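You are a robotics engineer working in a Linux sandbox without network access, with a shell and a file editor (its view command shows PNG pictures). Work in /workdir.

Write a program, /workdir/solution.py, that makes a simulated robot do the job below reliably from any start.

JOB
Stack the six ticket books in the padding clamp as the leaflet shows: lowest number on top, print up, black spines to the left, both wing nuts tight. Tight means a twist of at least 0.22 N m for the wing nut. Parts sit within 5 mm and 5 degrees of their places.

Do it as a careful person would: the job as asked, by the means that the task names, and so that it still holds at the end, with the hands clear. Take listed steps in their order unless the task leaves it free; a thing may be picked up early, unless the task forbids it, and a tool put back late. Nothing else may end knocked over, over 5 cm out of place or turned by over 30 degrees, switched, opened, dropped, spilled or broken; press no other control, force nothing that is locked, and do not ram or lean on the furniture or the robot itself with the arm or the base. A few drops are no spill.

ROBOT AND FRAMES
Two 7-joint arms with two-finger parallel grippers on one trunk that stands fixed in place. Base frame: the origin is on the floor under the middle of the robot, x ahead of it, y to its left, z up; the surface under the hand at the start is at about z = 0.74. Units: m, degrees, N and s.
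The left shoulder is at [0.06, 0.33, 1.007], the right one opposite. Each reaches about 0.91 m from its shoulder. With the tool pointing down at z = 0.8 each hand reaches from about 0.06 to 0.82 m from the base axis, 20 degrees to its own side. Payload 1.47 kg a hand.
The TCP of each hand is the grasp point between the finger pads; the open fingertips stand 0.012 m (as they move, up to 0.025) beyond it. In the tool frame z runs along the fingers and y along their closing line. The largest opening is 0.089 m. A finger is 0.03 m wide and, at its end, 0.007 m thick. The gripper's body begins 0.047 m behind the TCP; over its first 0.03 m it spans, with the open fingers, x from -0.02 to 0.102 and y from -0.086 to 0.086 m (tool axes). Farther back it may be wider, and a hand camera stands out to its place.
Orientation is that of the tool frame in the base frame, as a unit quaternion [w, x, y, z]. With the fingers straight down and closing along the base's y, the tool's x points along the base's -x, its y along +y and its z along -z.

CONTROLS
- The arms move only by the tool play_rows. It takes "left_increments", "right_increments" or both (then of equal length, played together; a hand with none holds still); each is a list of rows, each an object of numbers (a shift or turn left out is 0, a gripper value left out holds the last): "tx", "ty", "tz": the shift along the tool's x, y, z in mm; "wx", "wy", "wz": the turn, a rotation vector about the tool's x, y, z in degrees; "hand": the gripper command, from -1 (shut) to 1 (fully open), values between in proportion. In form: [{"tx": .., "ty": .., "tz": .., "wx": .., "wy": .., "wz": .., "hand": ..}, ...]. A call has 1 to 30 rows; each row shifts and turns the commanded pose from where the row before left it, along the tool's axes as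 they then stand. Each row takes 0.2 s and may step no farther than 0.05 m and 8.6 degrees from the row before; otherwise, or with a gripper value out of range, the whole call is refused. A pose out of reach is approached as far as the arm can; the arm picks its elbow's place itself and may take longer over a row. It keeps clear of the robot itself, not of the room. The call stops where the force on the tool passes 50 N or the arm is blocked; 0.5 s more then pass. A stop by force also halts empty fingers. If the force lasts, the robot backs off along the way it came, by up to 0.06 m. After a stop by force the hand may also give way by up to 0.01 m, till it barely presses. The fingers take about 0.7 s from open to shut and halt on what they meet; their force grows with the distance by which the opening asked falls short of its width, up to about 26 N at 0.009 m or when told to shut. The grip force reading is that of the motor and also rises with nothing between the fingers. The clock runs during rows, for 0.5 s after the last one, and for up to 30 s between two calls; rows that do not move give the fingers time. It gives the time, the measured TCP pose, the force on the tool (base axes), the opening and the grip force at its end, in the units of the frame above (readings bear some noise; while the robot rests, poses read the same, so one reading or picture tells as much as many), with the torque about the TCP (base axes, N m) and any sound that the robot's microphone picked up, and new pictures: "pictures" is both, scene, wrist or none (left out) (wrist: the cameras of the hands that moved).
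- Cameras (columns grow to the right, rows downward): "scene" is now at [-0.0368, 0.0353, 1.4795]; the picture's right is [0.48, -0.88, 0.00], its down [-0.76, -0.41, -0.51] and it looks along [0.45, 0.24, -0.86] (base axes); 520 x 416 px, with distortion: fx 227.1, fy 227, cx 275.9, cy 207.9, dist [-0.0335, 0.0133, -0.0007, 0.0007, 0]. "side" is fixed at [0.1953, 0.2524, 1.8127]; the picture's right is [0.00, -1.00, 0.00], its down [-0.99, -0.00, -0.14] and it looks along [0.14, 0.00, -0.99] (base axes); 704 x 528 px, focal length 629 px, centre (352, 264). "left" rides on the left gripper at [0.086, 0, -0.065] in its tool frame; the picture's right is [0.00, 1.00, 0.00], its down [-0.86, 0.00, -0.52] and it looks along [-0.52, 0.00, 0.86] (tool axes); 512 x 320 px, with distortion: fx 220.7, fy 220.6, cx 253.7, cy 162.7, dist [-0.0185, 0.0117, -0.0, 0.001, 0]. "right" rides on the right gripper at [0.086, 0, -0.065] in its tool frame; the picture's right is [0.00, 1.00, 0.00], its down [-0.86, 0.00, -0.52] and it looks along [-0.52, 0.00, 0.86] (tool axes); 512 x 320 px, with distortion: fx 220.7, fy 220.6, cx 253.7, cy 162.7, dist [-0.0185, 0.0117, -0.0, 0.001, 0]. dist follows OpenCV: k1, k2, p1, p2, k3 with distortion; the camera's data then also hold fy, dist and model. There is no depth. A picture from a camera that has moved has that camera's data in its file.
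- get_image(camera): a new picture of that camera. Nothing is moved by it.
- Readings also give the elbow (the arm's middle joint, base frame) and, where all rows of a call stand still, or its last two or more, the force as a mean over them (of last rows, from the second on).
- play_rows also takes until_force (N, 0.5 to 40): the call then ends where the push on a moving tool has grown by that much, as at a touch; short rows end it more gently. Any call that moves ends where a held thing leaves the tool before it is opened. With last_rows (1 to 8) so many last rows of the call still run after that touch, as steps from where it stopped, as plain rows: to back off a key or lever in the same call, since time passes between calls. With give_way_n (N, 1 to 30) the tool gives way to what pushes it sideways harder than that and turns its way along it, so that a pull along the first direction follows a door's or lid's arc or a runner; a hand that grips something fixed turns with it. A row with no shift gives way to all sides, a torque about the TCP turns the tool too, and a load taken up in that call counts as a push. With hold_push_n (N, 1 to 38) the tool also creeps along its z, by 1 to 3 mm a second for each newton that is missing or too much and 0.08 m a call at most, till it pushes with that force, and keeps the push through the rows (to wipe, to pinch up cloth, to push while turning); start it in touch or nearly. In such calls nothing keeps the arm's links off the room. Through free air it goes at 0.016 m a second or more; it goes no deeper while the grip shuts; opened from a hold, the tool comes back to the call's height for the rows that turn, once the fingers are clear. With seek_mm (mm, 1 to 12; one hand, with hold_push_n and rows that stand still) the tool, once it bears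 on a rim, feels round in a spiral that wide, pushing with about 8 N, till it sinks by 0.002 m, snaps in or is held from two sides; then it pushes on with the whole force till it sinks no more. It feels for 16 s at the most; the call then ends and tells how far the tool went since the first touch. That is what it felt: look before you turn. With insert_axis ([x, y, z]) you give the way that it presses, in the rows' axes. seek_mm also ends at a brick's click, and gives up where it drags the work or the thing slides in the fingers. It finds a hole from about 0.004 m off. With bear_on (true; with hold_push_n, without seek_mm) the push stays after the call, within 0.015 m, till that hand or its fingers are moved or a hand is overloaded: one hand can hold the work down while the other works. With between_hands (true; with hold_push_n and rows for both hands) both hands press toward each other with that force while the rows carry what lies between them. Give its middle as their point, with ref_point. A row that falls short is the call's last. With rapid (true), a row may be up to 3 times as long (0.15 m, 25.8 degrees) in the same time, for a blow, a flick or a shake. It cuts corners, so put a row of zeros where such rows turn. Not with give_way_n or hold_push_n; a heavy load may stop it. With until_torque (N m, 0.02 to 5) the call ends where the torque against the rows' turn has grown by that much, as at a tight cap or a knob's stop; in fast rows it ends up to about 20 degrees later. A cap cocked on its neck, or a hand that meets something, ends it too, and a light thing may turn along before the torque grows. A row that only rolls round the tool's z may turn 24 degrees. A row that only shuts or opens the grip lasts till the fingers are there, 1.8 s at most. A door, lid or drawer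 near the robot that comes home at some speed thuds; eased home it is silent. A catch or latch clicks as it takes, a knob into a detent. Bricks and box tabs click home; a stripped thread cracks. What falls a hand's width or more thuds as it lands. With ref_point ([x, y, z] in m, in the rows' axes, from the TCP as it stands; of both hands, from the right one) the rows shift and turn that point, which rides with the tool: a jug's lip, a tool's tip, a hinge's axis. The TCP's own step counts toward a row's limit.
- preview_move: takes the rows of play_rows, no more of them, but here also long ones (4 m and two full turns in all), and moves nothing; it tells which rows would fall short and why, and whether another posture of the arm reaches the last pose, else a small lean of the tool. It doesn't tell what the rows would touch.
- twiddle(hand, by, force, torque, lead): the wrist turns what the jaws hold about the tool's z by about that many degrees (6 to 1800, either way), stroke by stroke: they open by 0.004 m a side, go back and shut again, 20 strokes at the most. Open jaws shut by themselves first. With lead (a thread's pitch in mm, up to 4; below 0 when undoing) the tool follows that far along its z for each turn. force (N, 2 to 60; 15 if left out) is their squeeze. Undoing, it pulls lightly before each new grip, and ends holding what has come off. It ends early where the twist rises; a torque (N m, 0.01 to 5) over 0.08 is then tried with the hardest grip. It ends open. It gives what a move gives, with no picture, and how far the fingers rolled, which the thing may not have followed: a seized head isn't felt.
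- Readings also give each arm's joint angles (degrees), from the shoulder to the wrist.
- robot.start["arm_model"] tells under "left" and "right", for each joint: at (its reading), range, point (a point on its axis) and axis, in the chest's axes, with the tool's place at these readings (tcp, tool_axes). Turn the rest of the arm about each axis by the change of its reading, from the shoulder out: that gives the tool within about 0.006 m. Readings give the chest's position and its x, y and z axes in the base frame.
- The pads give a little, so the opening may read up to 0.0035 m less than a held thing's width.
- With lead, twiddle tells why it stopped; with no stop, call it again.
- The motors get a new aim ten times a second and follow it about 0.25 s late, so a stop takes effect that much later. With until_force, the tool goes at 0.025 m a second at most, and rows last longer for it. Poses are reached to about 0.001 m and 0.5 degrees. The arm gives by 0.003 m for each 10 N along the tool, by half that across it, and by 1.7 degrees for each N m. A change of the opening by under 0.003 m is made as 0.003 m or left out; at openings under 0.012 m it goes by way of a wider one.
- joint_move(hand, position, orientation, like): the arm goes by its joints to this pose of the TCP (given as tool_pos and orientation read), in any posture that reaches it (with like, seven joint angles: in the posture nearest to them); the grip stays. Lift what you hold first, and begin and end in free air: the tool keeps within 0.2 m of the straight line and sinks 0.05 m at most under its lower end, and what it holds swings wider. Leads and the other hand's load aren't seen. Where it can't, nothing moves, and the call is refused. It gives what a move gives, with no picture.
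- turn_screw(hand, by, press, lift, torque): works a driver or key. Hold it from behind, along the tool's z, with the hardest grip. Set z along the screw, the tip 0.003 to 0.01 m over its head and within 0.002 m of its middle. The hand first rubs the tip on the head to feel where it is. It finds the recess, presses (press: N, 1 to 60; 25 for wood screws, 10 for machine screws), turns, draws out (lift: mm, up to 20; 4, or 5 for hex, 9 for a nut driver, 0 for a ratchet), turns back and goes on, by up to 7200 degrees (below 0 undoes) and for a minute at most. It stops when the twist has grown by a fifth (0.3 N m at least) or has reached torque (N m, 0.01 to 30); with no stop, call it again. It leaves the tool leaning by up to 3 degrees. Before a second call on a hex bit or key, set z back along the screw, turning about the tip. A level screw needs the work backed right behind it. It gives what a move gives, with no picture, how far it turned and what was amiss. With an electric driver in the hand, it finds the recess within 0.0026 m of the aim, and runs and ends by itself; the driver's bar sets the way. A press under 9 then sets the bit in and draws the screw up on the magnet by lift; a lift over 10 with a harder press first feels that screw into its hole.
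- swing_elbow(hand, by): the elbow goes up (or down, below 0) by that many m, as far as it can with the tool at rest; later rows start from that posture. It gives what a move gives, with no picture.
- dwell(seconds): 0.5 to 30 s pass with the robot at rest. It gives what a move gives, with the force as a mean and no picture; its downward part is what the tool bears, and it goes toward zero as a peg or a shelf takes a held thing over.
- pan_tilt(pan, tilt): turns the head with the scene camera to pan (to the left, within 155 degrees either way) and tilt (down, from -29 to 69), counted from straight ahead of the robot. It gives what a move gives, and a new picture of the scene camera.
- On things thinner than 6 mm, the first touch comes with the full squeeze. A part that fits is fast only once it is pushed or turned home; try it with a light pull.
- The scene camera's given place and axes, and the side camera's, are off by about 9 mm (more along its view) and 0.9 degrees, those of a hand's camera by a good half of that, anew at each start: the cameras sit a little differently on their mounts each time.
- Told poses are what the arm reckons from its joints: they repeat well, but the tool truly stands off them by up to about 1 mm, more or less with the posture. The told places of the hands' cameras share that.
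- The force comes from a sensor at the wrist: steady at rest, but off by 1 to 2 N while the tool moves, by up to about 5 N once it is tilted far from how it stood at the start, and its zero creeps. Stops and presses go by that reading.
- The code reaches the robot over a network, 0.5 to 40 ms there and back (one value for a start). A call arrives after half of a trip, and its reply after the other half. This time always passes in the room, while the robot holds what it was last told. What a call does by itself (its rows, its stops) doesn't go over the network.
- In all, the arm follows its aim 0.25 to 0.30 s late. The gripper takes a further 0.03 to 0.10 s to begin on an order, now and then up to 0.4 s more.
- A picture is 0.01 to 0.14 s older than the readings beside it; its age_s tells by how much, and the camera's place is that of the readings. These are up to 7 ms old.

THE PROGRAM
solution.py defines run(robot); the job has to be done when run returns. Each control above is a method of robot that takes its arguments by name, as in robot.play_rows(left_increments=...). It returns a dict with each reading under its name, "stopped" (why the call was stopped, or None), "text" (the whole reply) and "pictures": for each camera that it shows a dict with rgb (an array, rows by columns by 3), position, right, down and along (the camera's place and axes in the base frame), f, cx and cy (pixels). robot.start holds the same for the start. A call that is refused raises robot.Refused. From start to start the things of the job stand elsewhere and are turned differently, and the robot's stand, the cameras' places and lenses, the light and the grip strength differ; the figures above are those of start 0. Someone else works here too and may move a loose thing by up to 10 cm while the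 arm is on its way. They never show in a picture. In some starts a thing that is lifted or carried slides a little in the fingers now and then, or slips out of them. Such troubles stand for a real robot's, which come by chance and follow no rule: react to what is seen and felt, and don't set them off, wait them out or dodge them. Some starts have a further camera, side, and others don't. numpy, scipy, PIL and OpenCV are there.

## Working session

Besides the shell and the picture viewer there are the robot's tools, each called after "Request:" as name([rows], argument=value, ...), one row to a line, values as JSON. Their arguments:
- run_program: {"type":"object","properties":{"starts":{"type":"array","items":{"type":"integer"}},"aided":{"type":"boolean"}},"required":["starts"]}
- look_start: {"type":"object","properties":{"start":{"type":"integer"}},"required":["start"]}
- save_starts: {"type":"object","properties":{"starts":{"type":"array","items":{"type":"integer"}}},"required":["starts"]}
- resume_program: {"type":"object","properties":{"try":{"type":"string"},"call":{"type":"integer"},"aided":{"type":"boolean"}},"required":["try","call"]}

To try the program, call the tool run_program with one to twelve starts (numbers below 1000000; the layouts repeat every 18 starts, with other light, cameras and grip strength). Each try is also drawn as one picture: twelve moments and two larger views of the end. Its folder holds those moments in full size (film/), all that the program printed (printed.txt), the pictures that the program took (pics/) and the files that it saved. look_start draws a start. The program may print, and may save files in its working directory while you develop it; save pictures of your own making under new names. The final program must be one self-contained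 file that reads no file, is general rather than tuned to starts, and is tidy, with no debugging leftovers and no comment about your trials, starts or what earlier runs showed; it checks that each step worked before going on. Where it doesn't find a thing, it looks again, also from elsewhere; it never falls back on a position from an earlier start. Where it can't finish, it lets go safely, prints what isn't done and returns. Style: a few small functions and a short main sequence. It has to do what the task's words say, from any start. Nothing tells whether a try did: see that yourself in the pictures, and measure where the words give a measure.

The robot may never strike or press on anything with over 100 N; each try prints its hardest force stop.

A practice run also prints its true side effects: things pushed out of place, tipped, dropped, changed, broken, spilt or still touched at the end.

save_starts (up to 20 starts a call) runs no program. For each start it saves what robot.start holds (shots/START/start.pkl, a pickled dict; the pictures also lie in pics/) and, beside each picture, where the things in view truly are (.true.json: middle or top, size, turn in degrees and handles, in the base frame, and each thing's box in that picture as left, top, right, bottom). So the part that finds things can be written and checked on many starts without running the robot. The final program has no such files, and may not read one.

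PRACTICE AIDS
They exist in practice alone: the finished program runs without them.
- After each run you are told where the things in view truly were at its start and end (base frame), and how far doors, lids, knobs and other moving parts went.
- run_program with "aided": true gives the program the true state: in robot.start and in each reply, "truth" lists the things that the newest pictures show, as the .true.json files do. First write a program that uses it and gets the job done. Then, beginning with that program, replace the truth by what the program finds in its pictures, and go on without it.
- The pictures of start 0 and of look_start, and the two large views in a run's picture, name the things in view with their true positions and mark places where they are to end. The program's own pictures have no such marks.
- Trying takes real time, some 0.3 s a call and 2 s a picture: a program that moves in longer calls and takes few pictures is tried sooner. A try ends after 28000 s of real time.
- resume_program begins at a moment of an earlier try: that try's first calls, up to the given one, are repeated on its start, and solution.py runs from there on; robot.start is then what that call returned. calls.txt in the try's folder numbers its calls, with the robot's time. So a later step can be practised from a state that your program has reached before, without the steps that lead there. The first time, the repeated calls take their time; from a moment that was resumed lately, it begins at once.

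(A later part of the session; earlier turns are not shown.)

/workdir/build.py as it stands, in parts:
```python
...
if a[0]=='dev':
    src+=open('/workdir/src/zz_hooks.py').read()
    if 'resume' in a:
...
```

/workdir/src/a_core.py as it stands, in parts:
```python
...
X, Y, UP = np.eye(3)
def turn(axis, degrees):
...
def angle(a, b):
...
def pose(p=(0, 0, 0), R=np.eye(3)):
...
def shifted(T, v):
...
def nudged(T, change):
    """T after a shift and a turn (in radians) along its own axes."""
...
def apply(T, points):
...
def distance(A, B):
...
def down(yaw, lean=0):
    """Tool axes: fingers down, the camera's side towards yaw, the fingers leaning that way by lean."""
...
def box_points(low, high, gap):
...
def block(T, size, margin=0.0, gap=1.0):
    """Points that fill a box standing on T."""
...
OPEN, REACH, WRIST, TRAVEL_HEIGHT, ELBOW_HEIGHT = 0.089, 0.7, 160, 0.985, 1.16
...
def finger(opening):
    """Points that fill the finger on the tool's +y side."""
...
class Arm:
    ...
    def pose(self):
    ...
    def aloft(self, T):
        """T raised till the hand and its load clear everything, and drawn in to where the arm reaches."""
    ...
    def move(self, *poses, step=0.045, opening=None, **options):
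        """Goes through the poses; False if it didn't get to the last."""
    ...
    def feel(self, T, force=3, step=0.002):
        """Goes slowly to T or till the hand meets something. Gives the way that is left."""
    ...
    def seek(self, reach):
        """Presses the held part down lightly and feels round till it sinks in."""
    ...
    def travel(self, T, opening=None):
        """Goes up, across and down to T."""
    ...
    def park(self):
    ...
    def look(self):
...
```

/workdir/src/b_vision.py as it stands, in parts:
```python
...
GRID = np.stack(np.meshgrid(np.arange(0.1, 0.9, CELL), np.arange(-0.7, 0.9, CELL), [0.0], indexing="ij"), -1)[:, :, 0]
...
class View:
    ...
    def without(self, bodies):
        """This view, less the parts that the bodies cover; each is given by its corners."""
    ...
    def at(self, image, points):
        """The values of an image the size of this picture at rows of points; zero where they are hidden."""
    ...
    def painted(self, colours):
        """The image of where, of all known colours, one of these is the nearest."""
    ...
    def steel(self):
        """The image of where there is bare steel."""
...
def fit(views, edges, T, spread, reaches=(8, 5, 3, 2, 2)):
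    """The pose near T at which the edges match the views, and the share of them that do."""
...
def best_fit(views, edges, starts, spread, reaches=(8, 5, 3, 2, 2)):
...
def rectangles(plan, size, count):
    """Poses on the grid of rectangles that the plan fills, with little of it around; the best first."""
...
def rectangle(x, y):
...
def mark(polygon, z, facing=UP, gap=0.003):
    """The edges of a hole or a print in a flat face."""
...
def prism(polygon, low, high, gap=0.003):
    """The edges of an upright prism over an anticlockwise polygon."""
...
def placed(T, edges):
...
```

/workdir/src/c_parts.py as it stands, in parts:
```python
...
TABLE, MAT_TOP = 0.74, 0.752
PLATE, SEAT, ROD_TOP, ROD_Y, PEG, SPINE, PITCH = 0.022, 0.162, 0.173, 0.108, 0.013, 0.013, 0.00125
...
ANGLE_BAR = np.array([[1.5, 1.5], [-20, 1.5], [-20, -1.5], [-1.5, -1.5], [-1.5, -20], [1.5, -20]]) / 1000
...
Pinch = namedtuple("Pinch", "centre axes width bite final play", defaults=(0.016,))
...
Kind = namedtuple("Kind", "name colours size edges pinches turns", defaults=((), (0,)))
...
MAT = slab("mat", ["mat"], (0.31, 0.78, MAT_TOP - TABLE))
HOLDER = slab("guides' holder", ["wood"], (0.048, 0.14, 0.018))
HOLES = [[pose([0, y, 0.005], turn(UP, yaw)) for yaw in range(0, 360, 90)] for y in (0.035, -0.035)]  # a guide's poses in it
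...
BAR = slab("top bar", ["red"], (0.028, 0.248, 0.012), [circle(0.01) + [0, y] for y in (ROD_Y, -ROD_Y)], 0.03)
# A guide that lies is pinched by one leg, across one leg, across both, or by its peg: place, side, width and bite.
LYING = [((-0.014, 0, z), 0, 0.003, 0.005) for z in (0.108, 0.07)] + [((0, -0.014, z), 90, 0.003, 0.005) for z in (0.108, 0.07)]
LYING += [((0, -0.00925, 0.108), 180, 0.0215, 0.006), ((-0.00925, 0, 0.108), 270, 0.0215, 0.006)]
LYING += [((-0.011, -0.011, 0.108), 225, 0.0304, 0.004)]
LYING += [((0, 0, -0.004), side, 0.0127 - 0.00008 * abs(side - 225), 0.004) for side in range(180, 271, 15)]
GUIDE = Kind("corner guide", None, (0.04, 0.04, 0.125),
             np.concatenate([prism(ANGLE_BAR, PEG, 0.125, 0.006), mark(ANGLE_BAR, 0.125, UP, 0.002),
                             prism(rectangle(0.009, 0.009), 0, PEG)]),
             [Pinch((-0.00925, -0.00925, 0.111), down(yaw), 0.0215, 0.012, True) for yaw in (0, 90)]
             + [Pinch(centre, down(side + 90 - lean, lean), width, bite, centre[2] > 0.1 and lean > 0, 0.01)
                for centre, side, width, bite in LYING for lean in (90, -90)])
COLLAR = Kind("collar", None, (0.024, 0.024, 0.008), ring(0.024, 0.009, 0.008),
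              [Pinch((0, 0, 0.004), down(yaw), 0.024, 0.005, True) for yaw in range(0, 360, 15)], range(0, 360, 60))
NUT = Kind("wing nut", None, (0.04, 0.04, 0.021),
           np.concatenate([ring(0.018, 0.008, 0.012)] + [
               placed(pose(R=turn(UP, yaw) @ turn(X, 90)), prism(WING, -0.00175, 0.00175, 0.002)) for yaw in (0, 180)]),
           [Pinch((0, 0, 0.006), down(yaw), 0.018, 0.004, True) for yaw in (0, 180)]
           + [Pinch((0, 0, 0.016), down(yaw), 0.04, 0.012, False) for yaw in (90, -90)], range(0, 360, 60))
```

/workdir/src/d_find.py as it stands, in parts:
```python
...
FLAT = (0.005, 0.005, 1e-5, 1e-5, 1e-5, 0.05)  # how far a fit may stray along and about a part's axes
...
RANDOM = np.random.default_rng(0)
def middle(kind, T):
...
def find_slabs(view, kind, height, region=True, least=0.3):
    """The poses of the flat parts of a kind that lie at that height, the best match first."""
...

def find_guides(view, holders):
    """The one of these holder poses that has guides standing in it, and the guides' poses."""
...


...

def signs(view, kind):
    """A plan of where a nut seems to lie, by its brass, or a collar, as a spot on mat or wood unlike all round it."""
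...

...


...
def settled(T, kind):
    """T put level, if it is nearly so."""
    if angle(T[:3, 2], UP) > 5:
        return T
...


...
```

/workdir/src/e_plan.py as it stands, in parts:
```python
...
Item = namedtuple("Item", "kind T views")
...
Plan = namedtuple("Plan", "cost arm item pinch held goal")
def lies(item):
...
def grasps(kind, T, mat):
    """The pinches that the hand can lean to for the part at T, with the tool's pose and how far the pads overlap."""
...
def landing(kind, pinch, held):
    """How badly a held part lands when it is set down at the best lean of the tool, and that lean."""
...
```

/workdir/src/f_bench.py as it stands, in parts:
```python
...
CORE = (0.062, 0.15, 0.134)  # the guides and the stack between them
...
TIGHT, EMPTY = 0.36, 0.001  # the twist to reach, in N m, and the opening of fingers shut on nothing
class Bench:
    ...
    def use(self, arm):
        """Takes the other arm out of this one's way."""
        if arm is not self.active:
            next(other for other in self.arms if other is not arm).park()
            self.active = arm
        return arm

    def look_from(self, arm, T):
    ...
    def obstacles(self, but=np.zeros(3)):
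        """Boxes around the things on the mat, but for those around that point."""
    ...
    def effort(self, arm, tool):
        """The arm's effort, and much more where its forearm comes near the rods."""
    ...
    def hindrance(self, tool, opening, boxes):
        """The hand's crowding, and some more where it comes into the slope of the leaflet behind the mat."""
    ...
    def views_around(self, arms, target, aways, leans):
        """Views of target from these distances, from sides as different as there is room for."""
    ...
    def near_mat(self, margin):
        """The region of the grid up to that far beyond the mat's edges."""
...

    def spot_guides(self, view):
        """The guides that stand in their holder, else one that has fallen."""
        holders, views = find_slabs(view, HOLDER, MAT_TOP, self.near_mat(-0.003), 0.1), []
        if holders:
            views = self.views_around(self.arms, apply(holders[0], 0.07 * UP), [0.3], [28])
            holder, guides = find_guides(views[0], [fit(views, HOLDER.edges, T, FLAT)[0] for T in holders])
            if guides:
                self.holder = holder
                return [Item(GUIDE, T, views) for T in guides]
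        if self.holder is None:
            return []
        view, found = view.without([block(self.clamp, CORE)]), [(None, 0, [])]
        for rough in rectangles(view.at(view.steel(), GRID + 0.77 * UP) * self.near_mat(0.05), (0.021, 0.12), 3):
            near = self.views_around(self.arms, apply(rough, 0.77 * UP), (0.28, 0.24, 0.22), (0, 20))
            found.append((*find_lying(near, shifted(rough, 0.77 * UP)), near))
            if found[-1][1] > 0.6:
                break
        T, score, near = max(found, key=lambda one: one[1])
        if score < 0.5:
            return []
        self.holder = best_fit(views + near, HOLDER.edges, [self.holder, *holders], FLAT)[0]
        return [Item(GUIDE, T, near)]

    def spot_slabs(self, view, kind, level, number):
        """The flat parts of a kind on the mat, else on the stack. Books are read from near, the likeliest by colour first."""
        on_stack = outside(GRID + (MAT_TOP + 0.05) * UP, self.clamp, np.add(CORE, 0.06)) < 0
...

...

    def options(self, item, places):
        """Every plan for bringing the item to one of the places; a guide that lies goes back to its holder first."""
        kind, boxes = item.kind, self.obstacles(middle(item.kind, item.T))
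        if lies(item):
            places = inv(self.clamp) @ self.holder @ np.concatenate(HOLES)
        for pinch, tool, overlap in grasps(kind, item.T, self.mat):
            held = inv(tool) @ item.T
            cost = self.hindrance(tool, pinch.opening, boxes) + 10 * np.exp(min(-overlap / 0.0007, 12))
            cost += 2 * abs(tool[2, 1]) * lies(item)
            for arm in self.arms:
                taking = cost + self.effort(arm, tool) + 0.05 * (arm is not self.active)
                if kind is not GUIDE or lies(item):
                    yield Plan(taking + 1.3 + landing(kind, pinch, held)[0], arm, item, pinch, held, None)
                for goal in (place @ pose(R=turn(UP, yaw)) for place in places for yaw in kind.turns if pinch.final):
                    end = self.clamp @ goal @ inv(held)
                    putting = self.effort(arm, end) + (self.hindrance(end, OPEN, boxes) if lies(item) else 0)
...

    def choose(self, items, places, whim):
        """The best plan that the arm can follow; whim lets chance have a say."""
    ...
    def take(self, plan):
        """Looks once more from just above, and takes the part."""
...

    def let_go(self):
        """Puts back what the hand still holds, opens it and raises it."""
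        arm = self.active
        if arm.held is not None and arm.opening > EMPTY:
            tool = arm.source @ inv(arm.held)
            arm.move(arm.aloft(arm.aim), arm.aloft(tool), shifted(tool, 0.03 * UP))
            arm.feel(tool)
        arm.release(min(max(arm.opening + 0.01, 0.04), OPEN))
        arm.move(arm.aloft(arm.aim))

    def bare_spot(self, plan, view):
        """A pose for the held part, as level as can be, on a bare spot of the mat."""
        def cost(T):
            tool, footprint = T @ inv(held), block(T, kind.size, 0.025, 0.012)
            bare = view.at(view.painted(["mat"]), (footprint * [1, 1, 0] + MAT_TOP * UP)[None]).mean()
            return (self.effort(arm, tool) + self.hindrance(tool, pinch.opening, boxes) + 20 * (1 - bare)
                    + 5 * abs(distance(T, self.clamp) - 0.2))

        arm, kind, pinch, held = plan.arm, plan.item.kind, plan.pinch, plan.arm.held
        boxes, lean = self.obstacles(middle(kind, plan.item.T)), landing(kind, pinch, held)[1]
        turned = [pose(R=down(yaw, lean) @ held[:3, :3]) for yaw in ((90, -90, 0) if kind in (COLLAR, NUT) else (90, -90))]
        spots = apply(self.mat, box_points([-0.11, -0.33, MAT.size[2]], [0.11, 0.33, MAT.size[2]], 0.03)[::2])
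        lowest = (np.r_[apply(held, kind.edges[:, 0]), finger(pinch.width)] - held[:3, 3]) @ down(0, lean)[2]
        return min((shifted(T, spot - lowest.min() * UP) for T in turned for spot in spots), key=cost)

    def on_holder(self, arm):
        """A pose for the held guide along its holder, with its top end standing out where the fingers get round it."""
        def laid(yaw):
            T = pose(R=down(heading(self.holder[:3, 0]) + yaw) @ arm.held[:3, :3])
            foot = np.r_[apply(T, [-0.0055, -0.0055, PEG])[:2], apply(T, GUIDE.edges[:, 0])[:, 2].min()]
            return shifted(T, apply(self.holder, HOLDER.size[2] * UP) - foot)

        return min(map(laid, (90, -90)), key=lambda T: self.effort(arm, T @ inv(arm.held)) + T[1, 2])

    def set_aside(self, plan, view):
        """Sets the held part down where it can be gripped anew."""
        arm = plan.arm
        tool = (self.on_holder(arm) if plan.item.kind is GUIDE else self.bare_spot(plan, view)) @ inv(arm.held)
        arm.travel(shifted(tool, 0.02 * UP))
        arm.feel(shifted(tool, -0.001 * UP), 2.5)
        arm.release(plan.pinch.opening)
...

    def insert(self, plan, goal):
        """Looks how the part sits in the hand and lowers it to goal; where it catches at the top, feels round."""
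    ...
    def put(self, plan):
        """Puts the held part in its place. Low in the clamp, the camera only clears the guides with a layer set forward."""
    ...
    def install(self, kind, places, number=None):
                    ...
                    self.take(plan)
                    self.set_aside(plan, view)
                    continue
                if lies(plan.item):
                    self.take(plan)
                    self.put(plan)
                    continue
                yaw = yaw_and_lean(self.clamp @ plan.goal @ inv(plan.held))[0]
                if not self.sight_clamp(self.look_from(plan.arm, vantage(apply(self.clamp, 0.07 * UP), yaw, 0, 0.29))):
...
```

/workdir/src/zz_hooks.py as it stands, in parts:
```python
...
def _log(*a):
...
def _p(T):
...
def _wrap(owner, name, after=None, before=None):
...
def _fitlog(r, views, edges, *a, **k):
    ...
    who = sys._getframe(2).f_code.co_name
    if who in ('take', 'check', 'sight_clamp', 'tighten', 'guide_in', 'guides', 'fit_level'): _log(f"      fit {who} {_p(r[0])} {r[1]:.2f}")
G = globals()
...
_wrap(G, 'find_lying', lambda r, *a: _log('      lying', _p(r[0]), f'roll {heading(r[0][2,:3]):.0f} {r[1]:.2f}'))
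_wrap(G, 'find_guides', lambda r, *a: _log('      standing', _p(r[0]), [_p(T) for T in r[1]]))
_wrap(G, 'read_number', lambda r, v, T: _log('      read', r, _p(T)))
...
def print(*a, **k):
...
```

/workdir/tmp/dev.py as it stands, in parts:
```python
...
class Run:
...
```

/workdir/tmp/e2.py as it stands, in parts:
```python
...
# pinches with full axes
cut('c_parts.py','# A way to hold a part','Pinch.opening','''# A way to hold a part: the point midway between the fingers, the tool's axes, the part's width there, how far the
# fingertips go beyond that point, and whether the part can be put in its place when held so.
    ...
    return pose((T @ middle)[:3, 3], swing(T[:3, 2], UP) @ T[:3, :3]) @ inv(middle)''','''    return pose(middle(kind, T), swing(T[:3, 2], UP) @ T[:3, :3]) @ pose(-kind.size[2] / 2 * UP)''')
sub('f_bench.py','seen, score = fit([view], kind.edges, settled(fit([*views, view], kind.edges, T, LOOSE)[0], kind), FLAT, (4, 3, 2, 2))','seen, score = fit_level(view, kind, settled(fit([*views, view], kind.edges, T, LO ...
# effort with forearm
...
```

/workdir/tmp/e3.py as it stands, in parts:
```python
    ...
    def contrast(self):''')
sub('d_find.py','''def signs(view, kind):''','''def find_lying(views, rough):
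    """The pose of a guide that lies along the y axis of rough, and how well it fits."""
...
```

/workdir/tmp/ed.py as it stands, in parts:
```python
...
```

```bash
cd /workdir && cat > tmp/e1.py <<'EOF'
from ed import *
cut('c_parts.py','# A guide that lies is pinched','COLLAR = Kind(','''# A guide that lies is pinched by one leg, across one leg, across both, or by its peg: place, side, width and bite.
LYING = [((x, y, z), *how) for z in (0.03, 0.05, 0.07) for x, y, *how in (
    (-0.014, 0, 0, 0.003, 0.005), (0, -0.014, 90, 0.003, 0.005), (0, -0.00925, 180, 0.0215, 0.006),
    (-0.00925, 0, 270, 0.0215, 0.006), (-0.011, -0.011, 225, 0.0304, 0.004))]
LYING += [((0, 0, -0.004), side, 0.0127 - 0.00008 * abs(side - 225), 0.004) for side in range(180, 271, 15)]
GUIDE = Kind("corner guide", None, (0.04, 0.04, 0.125),
             np.concatenate([prism(ANGLE_BAR, PEG, 0.125, 0.006), mark(ANGLE_BAR, 0.125, UP, 0.002),
                             prism(rectangle(0.009, 0.009), 0, PEG)]),
             [Pinch((-0.00925, -0.00925, 0.111), down(yaw), 0.0215, 0.012, True) for yaw in (0, 90)]
             + [Pinch(centre, down(side + 90 - lean, lean), width, bite, False, 0.01)
                for centre, side, width, bite in LYING for lean in (90, -90) if lean < 0 or centre[2] < 0.04])
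''')
cut('d_find.py','def find_guides(view, holders):','def signs(','''def best_guide(views, starts, spread, reaches):
    """The best fit of a guide from these poses, and its score, which also asks for the look of steel."""
    def steeliness(T):
        return np.mean([view.at(cue, apply(T, body)[None]) for view, cue in zip(views, cues)])

    centre, cues = pose([-0.005, -0.005, GUIDE.size[2] / 2]), [view.steel() for view in views]
    edges, body = placed(inv(centre), GUIDE.edges), box_points([-0.003, -0.003, -0.045], [0.003, 0.003, 0.058], 0.003)
    fits = [fit(views, edges, T @ centre, spread, reaches) for T in starts]
    return max(((T @ inv(centre), score * np.sqrt(steeliness(T))) for T, score in fits), key=lambda found: found[1])


def find_standing(views, poses):
    """The pose of a guide that stands about at one of these, however it leans, and how well it fits."""
    leans = [pose(R=turn(axis, 5)) for axis in (0 * X, X, -X, Y, -Y)]
    return best_guide(views, [T @ lean for T in poses for lean in leans], (0.002, 0.002, 0.0005, 0.03, 0.03, 0.15), (5, 3, 2, 2, 2))


def find_lying(views, rough):
    """The pose of a guide that lies along the y axis of rough, and how well it fits."""
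    def rolled(T):
        return [T @ centre @ pose(R=turn(X, way) @ turn(UP, roll)) @ inv(centre) for way in (0, 180) for roll in range(0, 360, 30)]

    centre, spread = pose([-0.005, -0.005, GUIDE.size[2] / 2]), (0.005, 0.005, 0.008, 0.06, 0.06, 0.3)
    T = rough @ pose(R=turn(X, 90)) @ inv(centre)
    T, _ = best_guide(views, [start for rise in (-0.008, 0.004, 0.016) for start in rolled(shifted(T, rise * UP))], spread, (12, 8, 5, 3, 2, 2))
    T, _ = best_guide(views, [start for slide in (0, 0.012, -0.012) for start in rolled(T @ pose(slide * UP))], spread, (6, 4, 3, 2, 2))
    changes = RANDOM.normal(0, [0.002, 0.002, 0.006, 0.02, 0.02, 0.3], (30, 6))
    return best_guide(views, [T] + [nudged(T @ centre, change) @ inv(centre) for change in changes], spread, (4, 3, 2, 2, 2))


''')
EOF
cd tmp && python e1.py && cd .. && cat > tmp/t41.py <<'EOF'
from dev import *
from dev import _p
import re,sys
for d in sorted(glob.glob('runs/030_start*')+glob.glob('runs/029_start*')+glob.glob('runs/025_start*')):
    r=Run(d.split('/')[1]); L=open(d+'/log.txt').read().split('\n'); o=d[5:]; holder=None; k=0
    for i,l in enumerate(L):
        if 'standing' in l and k<7:
            n=int([x for x in L[:i] if ' view ' in x][-1].split()[3]); w=re.findall(r'-?\d+\.\d',l.split('standing')[1]); H=P(*map(float,w[:4])); k+=1
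            old=l.count("'(")
            o+=f' |{old}:'
            for hole in HOLES:
                T,s=find_standing([r[n]],H@hole); o+=f' {s:.2f}'+(f't{angle(T[:3,2],UP):.0f}' if s>.4 else '')
    if k: print(o)
EOF
python tmp/t41.py; python tmp/t38.py | cut -c1-110
```

```text
029_start18 |2: 0.42t2 0.39 |1: 0.00 0.38 |0: 0.00 0.05 |0: 0.00 0.04 |1: 0.26 0.00 |0: 0.23 0.01 |0: 0.00 0.05
029_start19 |2: 0.45t0 0.35 |1: 0.03 0.00 |0: 0.00 0.26 |0: 0.00 0.00 |0: 0.00 0.00 |0: 0.24 0.00 |1: 0.34 0.00
029_start20 |2: 0.49t2 0.40t3 |1: 0.16 0.39 |0: 0.18 0.07 |0: 0.35 0.06 |0: 0.03 0.07 |0: 0.16 0.02 |0: 0.15 0.00
029_start23 |2: 0.46t0 0.47t5 |1: 0.00 0.50t5 |0: 0.00 0.06 |0: 0.00 0.00 |0: 0.00 0.05 |0: 0.00 0.04 |1: 0.00 0.48t6
029_start26 |2: 0.44t0 0.32 |1: 0.00 0.33 |0: 0.00 0.07 |0: 0.00 0.07 |0: 0.00 0.05 |0: 0.12 0.18 |0: 0.03 0.00
029_start27 |2: 0.51t2 0.42t5 |1: 0.00 0.00 |0: 0.04 0.01 |0: 0.18 0.03 |0: 0.00 0.00 |0: 0.00 0.00 |0: 0.05 0.04
029_start30 |2: 0.40t2 0.33 |1: 0.00 0.41t6 |0: 0.06 0.05 |0: 0.06 0.04 |0: 0.06 0.02 |0: 0.09 0.02 |0: 0.06 0.05
029_start31 |0: 0.17 0.13 |0: 0.12 0.03 |2: 0.60t7 0.32 |0: 0.00 0.13 |1: 0.00 0.36 |0: 0.00 0.06 |1: 0.60t0 0.06
030_start18 |2: 0.36 0.38 |1: 0.00 0.39 |0: 0.00 0.04 |0: 0.00 0.00 |1: 0.00 0.51t0
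030_start19 |2: 0.44t0 0.43t6 |1: 0.43t0 0.23 |0: 0.00 0.25 |0: 0.00 0.25 |0: 0.04 0.00 |0: 0.11 0.00 |0: 0.01 0.13
030_start20 |2: 0.51t2 0.50t6 |1: 0.02 0.51t6 |0: 0.02 0.07 |1: 0.00 0.06 |0: 0.00 0.14 |1: 0.12 0.21 |0: 0.00 0.00
030_start26 |2: 0.44t0 0.36 |1: 0.00 0.32 |0: 0.00 0.07 |0: 0.06 0.37 |0: 0.05 0.30 |0: 0.31 0.06 |0: 0.31 0.01
030_start27 |2: 0.00 0.00 |1: 0.00 0.44t5 |0: 0.00 0.00 |0: 0.00 0.00 |0: 0.00 0.00 |0: 0.00 0.04 |0: 0.00 0.05
030_start28 |2: 0.17 0.23 |1: 0.00 0.13 |0: 0.00 0.00 |0: 0.00 0.00 |1: 0.00 0.40 |0: 0.00 0.00 |0: 0.00 0.00
030_start29 |2: 0.46t0 0.37 |1: 0.17 0.47t6 |0: 0.16 0.00 |0: 0.00 0.03 |0: 0.00 0.00 |0: 0.00 0.00 |0: 0.11 0.10
030_start30 |2: 0.39 0.34 |1: 0.06 0.37 |0: 0.13 0.03 |0: 0.00 0.00 |0: 0.00 0.00 |0: 0.00 0.00 |0: 0.00 0.00
18/0 0/4 0/4 0/4 0/2 0/4 0/4 [ 0.4  -0.03 -0.97] roll 45 tilt 87 score 0.75 2.2s
19/0 0/4 0/4 0/4 0/3 1/3 0/4 [ 1.27 -0.53 -0.19] roll 61 tilt 88 score 0.77 2.1s
20/0 0/4 2/4 0/2 0/3 0/4 0/4 [-0.58 -0.05 -0.46] roll -180 tilt 92 score 0.74 2.1s
23/0 1/4 -/4 0/4 0/2 -/3 1/4 [ 0.7  -0.55  0.9 ] roll -91 tilt 95 score 0.68 2.2s
26/1 0/4 0/4 0/4 0/3 -/0 0/4 [ 0.18 -0.92 -0.03] roll 48 tilt 96 score 0.79 2.1s
27/0 0/4 0/4 0/4 -/0 0/3 0/4 [ 0.36 -0.48  0.36] roll 45 tilt 87 score 0.77 2.0s
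30/0 0/4 0/4 0/4 0/3 0/4 0/4 [ 1.05 -0.1  -0.84] roll 45 tilt 95 score 0.64 2.1s
31/0 0/4 -/3 0/4 -/0 1/3 0/4 [-0.98  1.15  0.06] roll 90 tilt 92 score 0.64 2.1s
31/1 0/4 2/4 0/4 0/3 0/4 0/4 [-0.82  0.6   0.87] roll 18 tilt 92 score 0.74 2.2s
10 0/4 0/4 0/4 -/0 -/0 0/4 [ 0.14 -0.68  3.08] roll 45 tilt 92 score 0.44 2.1s
3 0/4 0/4 0/4 -/4
```

```bash
cd /workdir && cat > tmp/e1.py <<'EOF'
from ed import *
cut('d_find.py','def best_guide(','def signs(','''def find_standing(views, poses):
    """The pose of a guide that stands about at one of these, upright or leaning, and how well it fits."""
    starts = [T @ pose(R=turn(axis, 5)) for T in poses for axis in (0 * X, X, -X, Y, -Y)]
    return best_fit(views, GUIDE.edges, starts, (0.002, 0.002, 0.001, 0.04, 0.04, 0.15), (5, 3, 2, 2, 2))


def find_lying(views, rough):
    """The pose of a guide that lies along the y axis of rough, and how well it fits."""
    def best(starts, reaches):
        fits = [fit(views, edges, T, (0.005, 0.005, 0.008, 0.06, 0.06, 0.3), reaches) for T in starts]
        return max(((T, score * np.sqrt(steeliness(T))) for T, score in fits), key=lambda found: found[1])

    def steeliness(T):
        return np.mean([view.at(cue, apply(T, body)[None]) for view, cue in zip(views, cues)])

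    centre, cues = pose([-0.005, -0.005, GUIDE.size[2] / 2]), [view.steel() for view in views]
    edges, body = placed(inv(centre), GUIDE.edges), box_points([-0.003, -0.003, -0.045], [0.003, 0.003, 0.058], 0.003)
    rolls = [pose(R=turn(X, way) @ turn(UP, roll)) for way in (0, 180) for roll in range(0, 360, 30)]
    starts = [rough @ pose(rise * UP, turn(X, 90)) @ roll for rise in (-0.008, 0.004, 0.016) for roll in rolls]
    T, _ = best(starts, (12, 8, 5, 3, 2, 2))
    T, _ = best([T @ pose(slide * UP) @ roll for slide in (0, 0.012, -0.012) for roll in rolls], (6, 4, 3, 2, 2))
    changes = RANDOM.normal(0, [0.002, 0.002, 0.006, 0.02, 0.02, 0.3], (30, 6))
    T, score = best([T] + [nudged(T, change) for change in changes], (4, 3, 2, 2, 2))
    return T @ inv(centre), score


''')
sub('d_find.py','''    if angle(T[:3, 2], UP) > 5:''','''    if angle(T[:3, 2], UP) > (1.5 if kind is GUIDE else 5):''')
sub('f_bench.py','''        """Takes the other arm out of this one's way."""
        if arm is not self.active:
            next(other for other in self.arms if other is not arm).park()
            self.active = arm
        return arm
''','''        """Takes the other arm out of this one's way, unless it holds something out to it."""
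        if arm is not self.active and self.other(arm).held is None:
            self.other(arm).park()
        self.active = arm
        return arm

    def other(self, arm):
        return self.arms[arm is self.arms[0]]
''')
cut('f_bench.py','''    def spot_guides(self, view):''','''    def spot_slabs(''','''    def spot_guides(self, view):
        """The guides that stand in their holder, else one that has fallen."""
        holders = find_slabs(view, HOLDER, MAT_TOP, self.near_mat(-0.003), 0.1) + [self.holder] * (self.holder is not None)
        if not holders:
            return []
        views = self.views_around(self.arms, apply(holders[0], 0.07 * UP), (0.3, 0.28), (14, 28))
        holder, score = best_fit(views, HOLDER.edges, holders, FLAT)
        guides = [Item(GUIDE, T, views) for T, match in (find_standing(views, holder @ hole) for hole in HOLES) if match > 0.45]
        if guides or score > 0.5:
            self.holder = holder
        return guides if guides or self.holder is None else self.spot_fallen(view.without([block(self.clamp, CORE)]))

    def spot_fallen(self, view):
        """The best match for a guide among the streaks of steel on the mat."""
        best, items = 0.5, []
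        for rough in rectangles(view.at(view.steel(), GRID + 0.77 * UP) * self.near_mat(0.05), (0.021, 0.12), 3):
            views = self.views_around(self.arms, apply(rough, 0.77 * UP), (0.28, 0.24, 0.22), (0, 20))
            T, score = find_lying(views, shifted(rough, 0.77 * UP))
            if score > best and middle(GUIDE, T)[2] > MAT_TOP:
                best, items = score, [Item(GUIDE, T, views)]
            if best > 0.6:
                break
        return items

''')
cut('f_bench.py','''    def options(self, item, places):''','''    def choose(''','''    def options(self, item, places):
        """Every plan for bringing the item to one of the places."""
        kind, boxes = item.kind, self.obstacles(middle(item.kind, item.T))
        for pinch, tool, overlap in grasps(kind, item.T, self.mat):
            held = inv(tool) @ item.T
            cost = self.hindrance(tool, pinch.opening, boxes) + 10 * np.exp(min(-overlap / 0.0007, 12))
            cost += 2 * abs(tool[2, 1]) * lies(item)
            for arm in (arm for arm in self.arms if arm.held is None):
                taking = cost + self.effort(arm, tool) + 0.05 * (arm is not self.active)
                if kind is not GUIDE or lies(item):
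                    yield Plan(taking + 1.3 + landing(kind, pinch, held)[0], arm, item, pinch, held, None)
                for goal in (place @ pose(R=turn(UP, yaw)) for place in places for yaw in kind.turns if pinch.final):
                    yield Plan(taking + self.effort(arm, self.clamp @ goal @ inv(held)), arm, item, pinch, held, goal)

''')
cut('f_bench.py','''    def let_go(self):''','''    def insert(''','''    def let_go(self):
        """Puts back what a hand still holds, opens it and raises it."""
        arm = self.active
        if arm.held is not None and arm.opening > EMPTY:
            tool = arm.source @ inv(arm.held)
            arm.move(arm.aloft(arm.aim), arm.aloft(tool), shifted(tool, 0.03 * UP))
            if arm.feel(tool) > 0.008:
                arm.seek(4)
        arm.release(min(max(arm.opening + 0.01, 0.04), OPEN))
        arm.move(arm.aloft(shifted(arm.aim, 0.05 * UP)))
        if self.other(arm).held is not None:
            self.use(self.other(arm))
            self.let_go()

    def set_aside(self, plan, view):
        """Sets the held part down, as level as can be, on a bare spot of the mat."""
        def cost(T):
            tool, footprint = T @ inv(held), block(T, kind.size, 0.025, 0.012)
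            bare = view.at(view.painted(["mat"]), (footprint * [1, 1, 0] + MAT_TOP * UP)[None]).mean()
            return (self.effort(arm, tool) + self.hindrance(tool, pinch.opening, boxes) + 20 * (1 - bare)
                    + 5 * abs(distance(T, self.clamp) - 0.2))

        arm, kind, pinch, held = plan.arm, plan.item.kind, plan.pinch, plan.arm.held
        boxes, lean = self.obstacles(middle(kind, plan.item.T)), landing(kind, pinch, held)[1]
        turned = [pose(R=down(yaw, lean) @ held[:3, :3]) for yaw in ((90, -90, 0) if kind in (COLLAR, NUT) else (90, -90))]
        spots = apply(self.mat, box_points([-0.11, -0.33, MAT.size[2]], [0.11, 0.33, MAT.size[2]], 0.03)[::2])
        lowest = (np.r_[apply(held, kind.edges[:, 0]), finger(pinch.width)] - held[:3, 3]) @ down(0, lean)[2]
        tool = min((shifted(T, spot - lowest.min() * UP) for T in turned for spot in spots), key=cost) @ inv(held)
        arm.travel(shifted(tool, 0.02 * UP))
        arm.feel(shifted(tool, -0.001 * UP), 2.5)
        arm.release(pinch.opening)
        arm.move(arm.aim @ pose(-0.04 * UP))

    def stand_up(self, giver):
        """Holds a fallen guide upright for the other hand, which takes it by its top and puts it back in the holder."""
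        stands = [pose([0.45, -0.05 * giver.outward, 1.01], down(-giver.outward * yaw, 90) @ turn(UP, 180 * (giver.held[0, 2] < 0)))
                  for yaw in range(15, 106, 15)]
        giver.travel(min(stands, key=giver.effort))
        views, expected = [giver.look()], giver.pose @ giver.held
        views += self.views_around([self.other(giver)], middle(GUIDE, expected), [0.3], (14, 28))
        T, _ = find_standing(views, [expected @ pose(R=turn(UP, roll)) for roll in range(-45, 46, 15)])
        plan = self.choose([Item(GUIDE, T, views)], inv(self.clamp) @ self.holder @ np.concatenate(HOLES), 0)
        self.take(plan)
        plan.arm.source = self.clamp @ plan.goal
        giver.release(giver.opening + 0.012)
        giver.move(giver.aim @ pose(-0.08 * UP))
        giver.park()
        self.put(plan)

''')
sub('f_bench.py','''                    self.set_aside(plan, view)
                    continue
                if lies(plan.item):
                    self.take(plan)
                    self.put(plan)
                    continue
''','''                    self.stand_up(plan.arm) if kind is GUIDE else self.set_aside(plan, view)
                    continue
''')
sub('zz_hooks.py',"_wrap(G, 'find_guides', lambda r, *a: _log('      standing', _p(r[0]), [_p(T) for T in r[1]]))","_wrap(G, 'find_standing', lambda r, *a: _log('      standing', _p(r[0]), f'{r[1]:.2f}'))")
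sub('zz_hooks.py',"'guide_in', 'guides', 'fit_level')","'spot_guides', 'fit_level')")
EOF
cd tmp && python e1.py && cd .. && python tmp/t38.py | cut -c1-110 | head -4; grep -n "slid\b" src/f_bench.py; python build.py dev extra tmp/ex_drop2.py
```

```text
18/0 0/4 0/4 0/4 0/2 0/4 0/4 [ 0.4  -0.03 -0.97] roll 45 tilt 87 score 0.75 2.1s
19/0 0/4 0/4 0/4 0/3 1/3 0/4 [ 1.27 -0.53 -0.19] roll 61 tilt 88 score 0.77 2.0s
20/0 0/4 2/4 0/2 0/3 0/4 0/4 [-0.58 -0.05 -0.46] roll -180 tilt 92 score 0.74 2.0s
23/0 1/4 -/4 0/4 0/2 -/3 1/4 [ 0.7  -0.55  0.9 ] roll -91 tilt 95 score 0.68 2.1s
263:            slid = depth > 0.04 and norm((arm.held - plan.held)[:2, 3]) > 0.0025
264:            if slid or arm.opening < plan.pinch.width / 2 or angle(arm.held[:3, 2], plan.held[:3, 2]) > (25 if kind is GUIDE else 8):
265:                raise Trouble("it has slid in the fingers")
1245 lines
```

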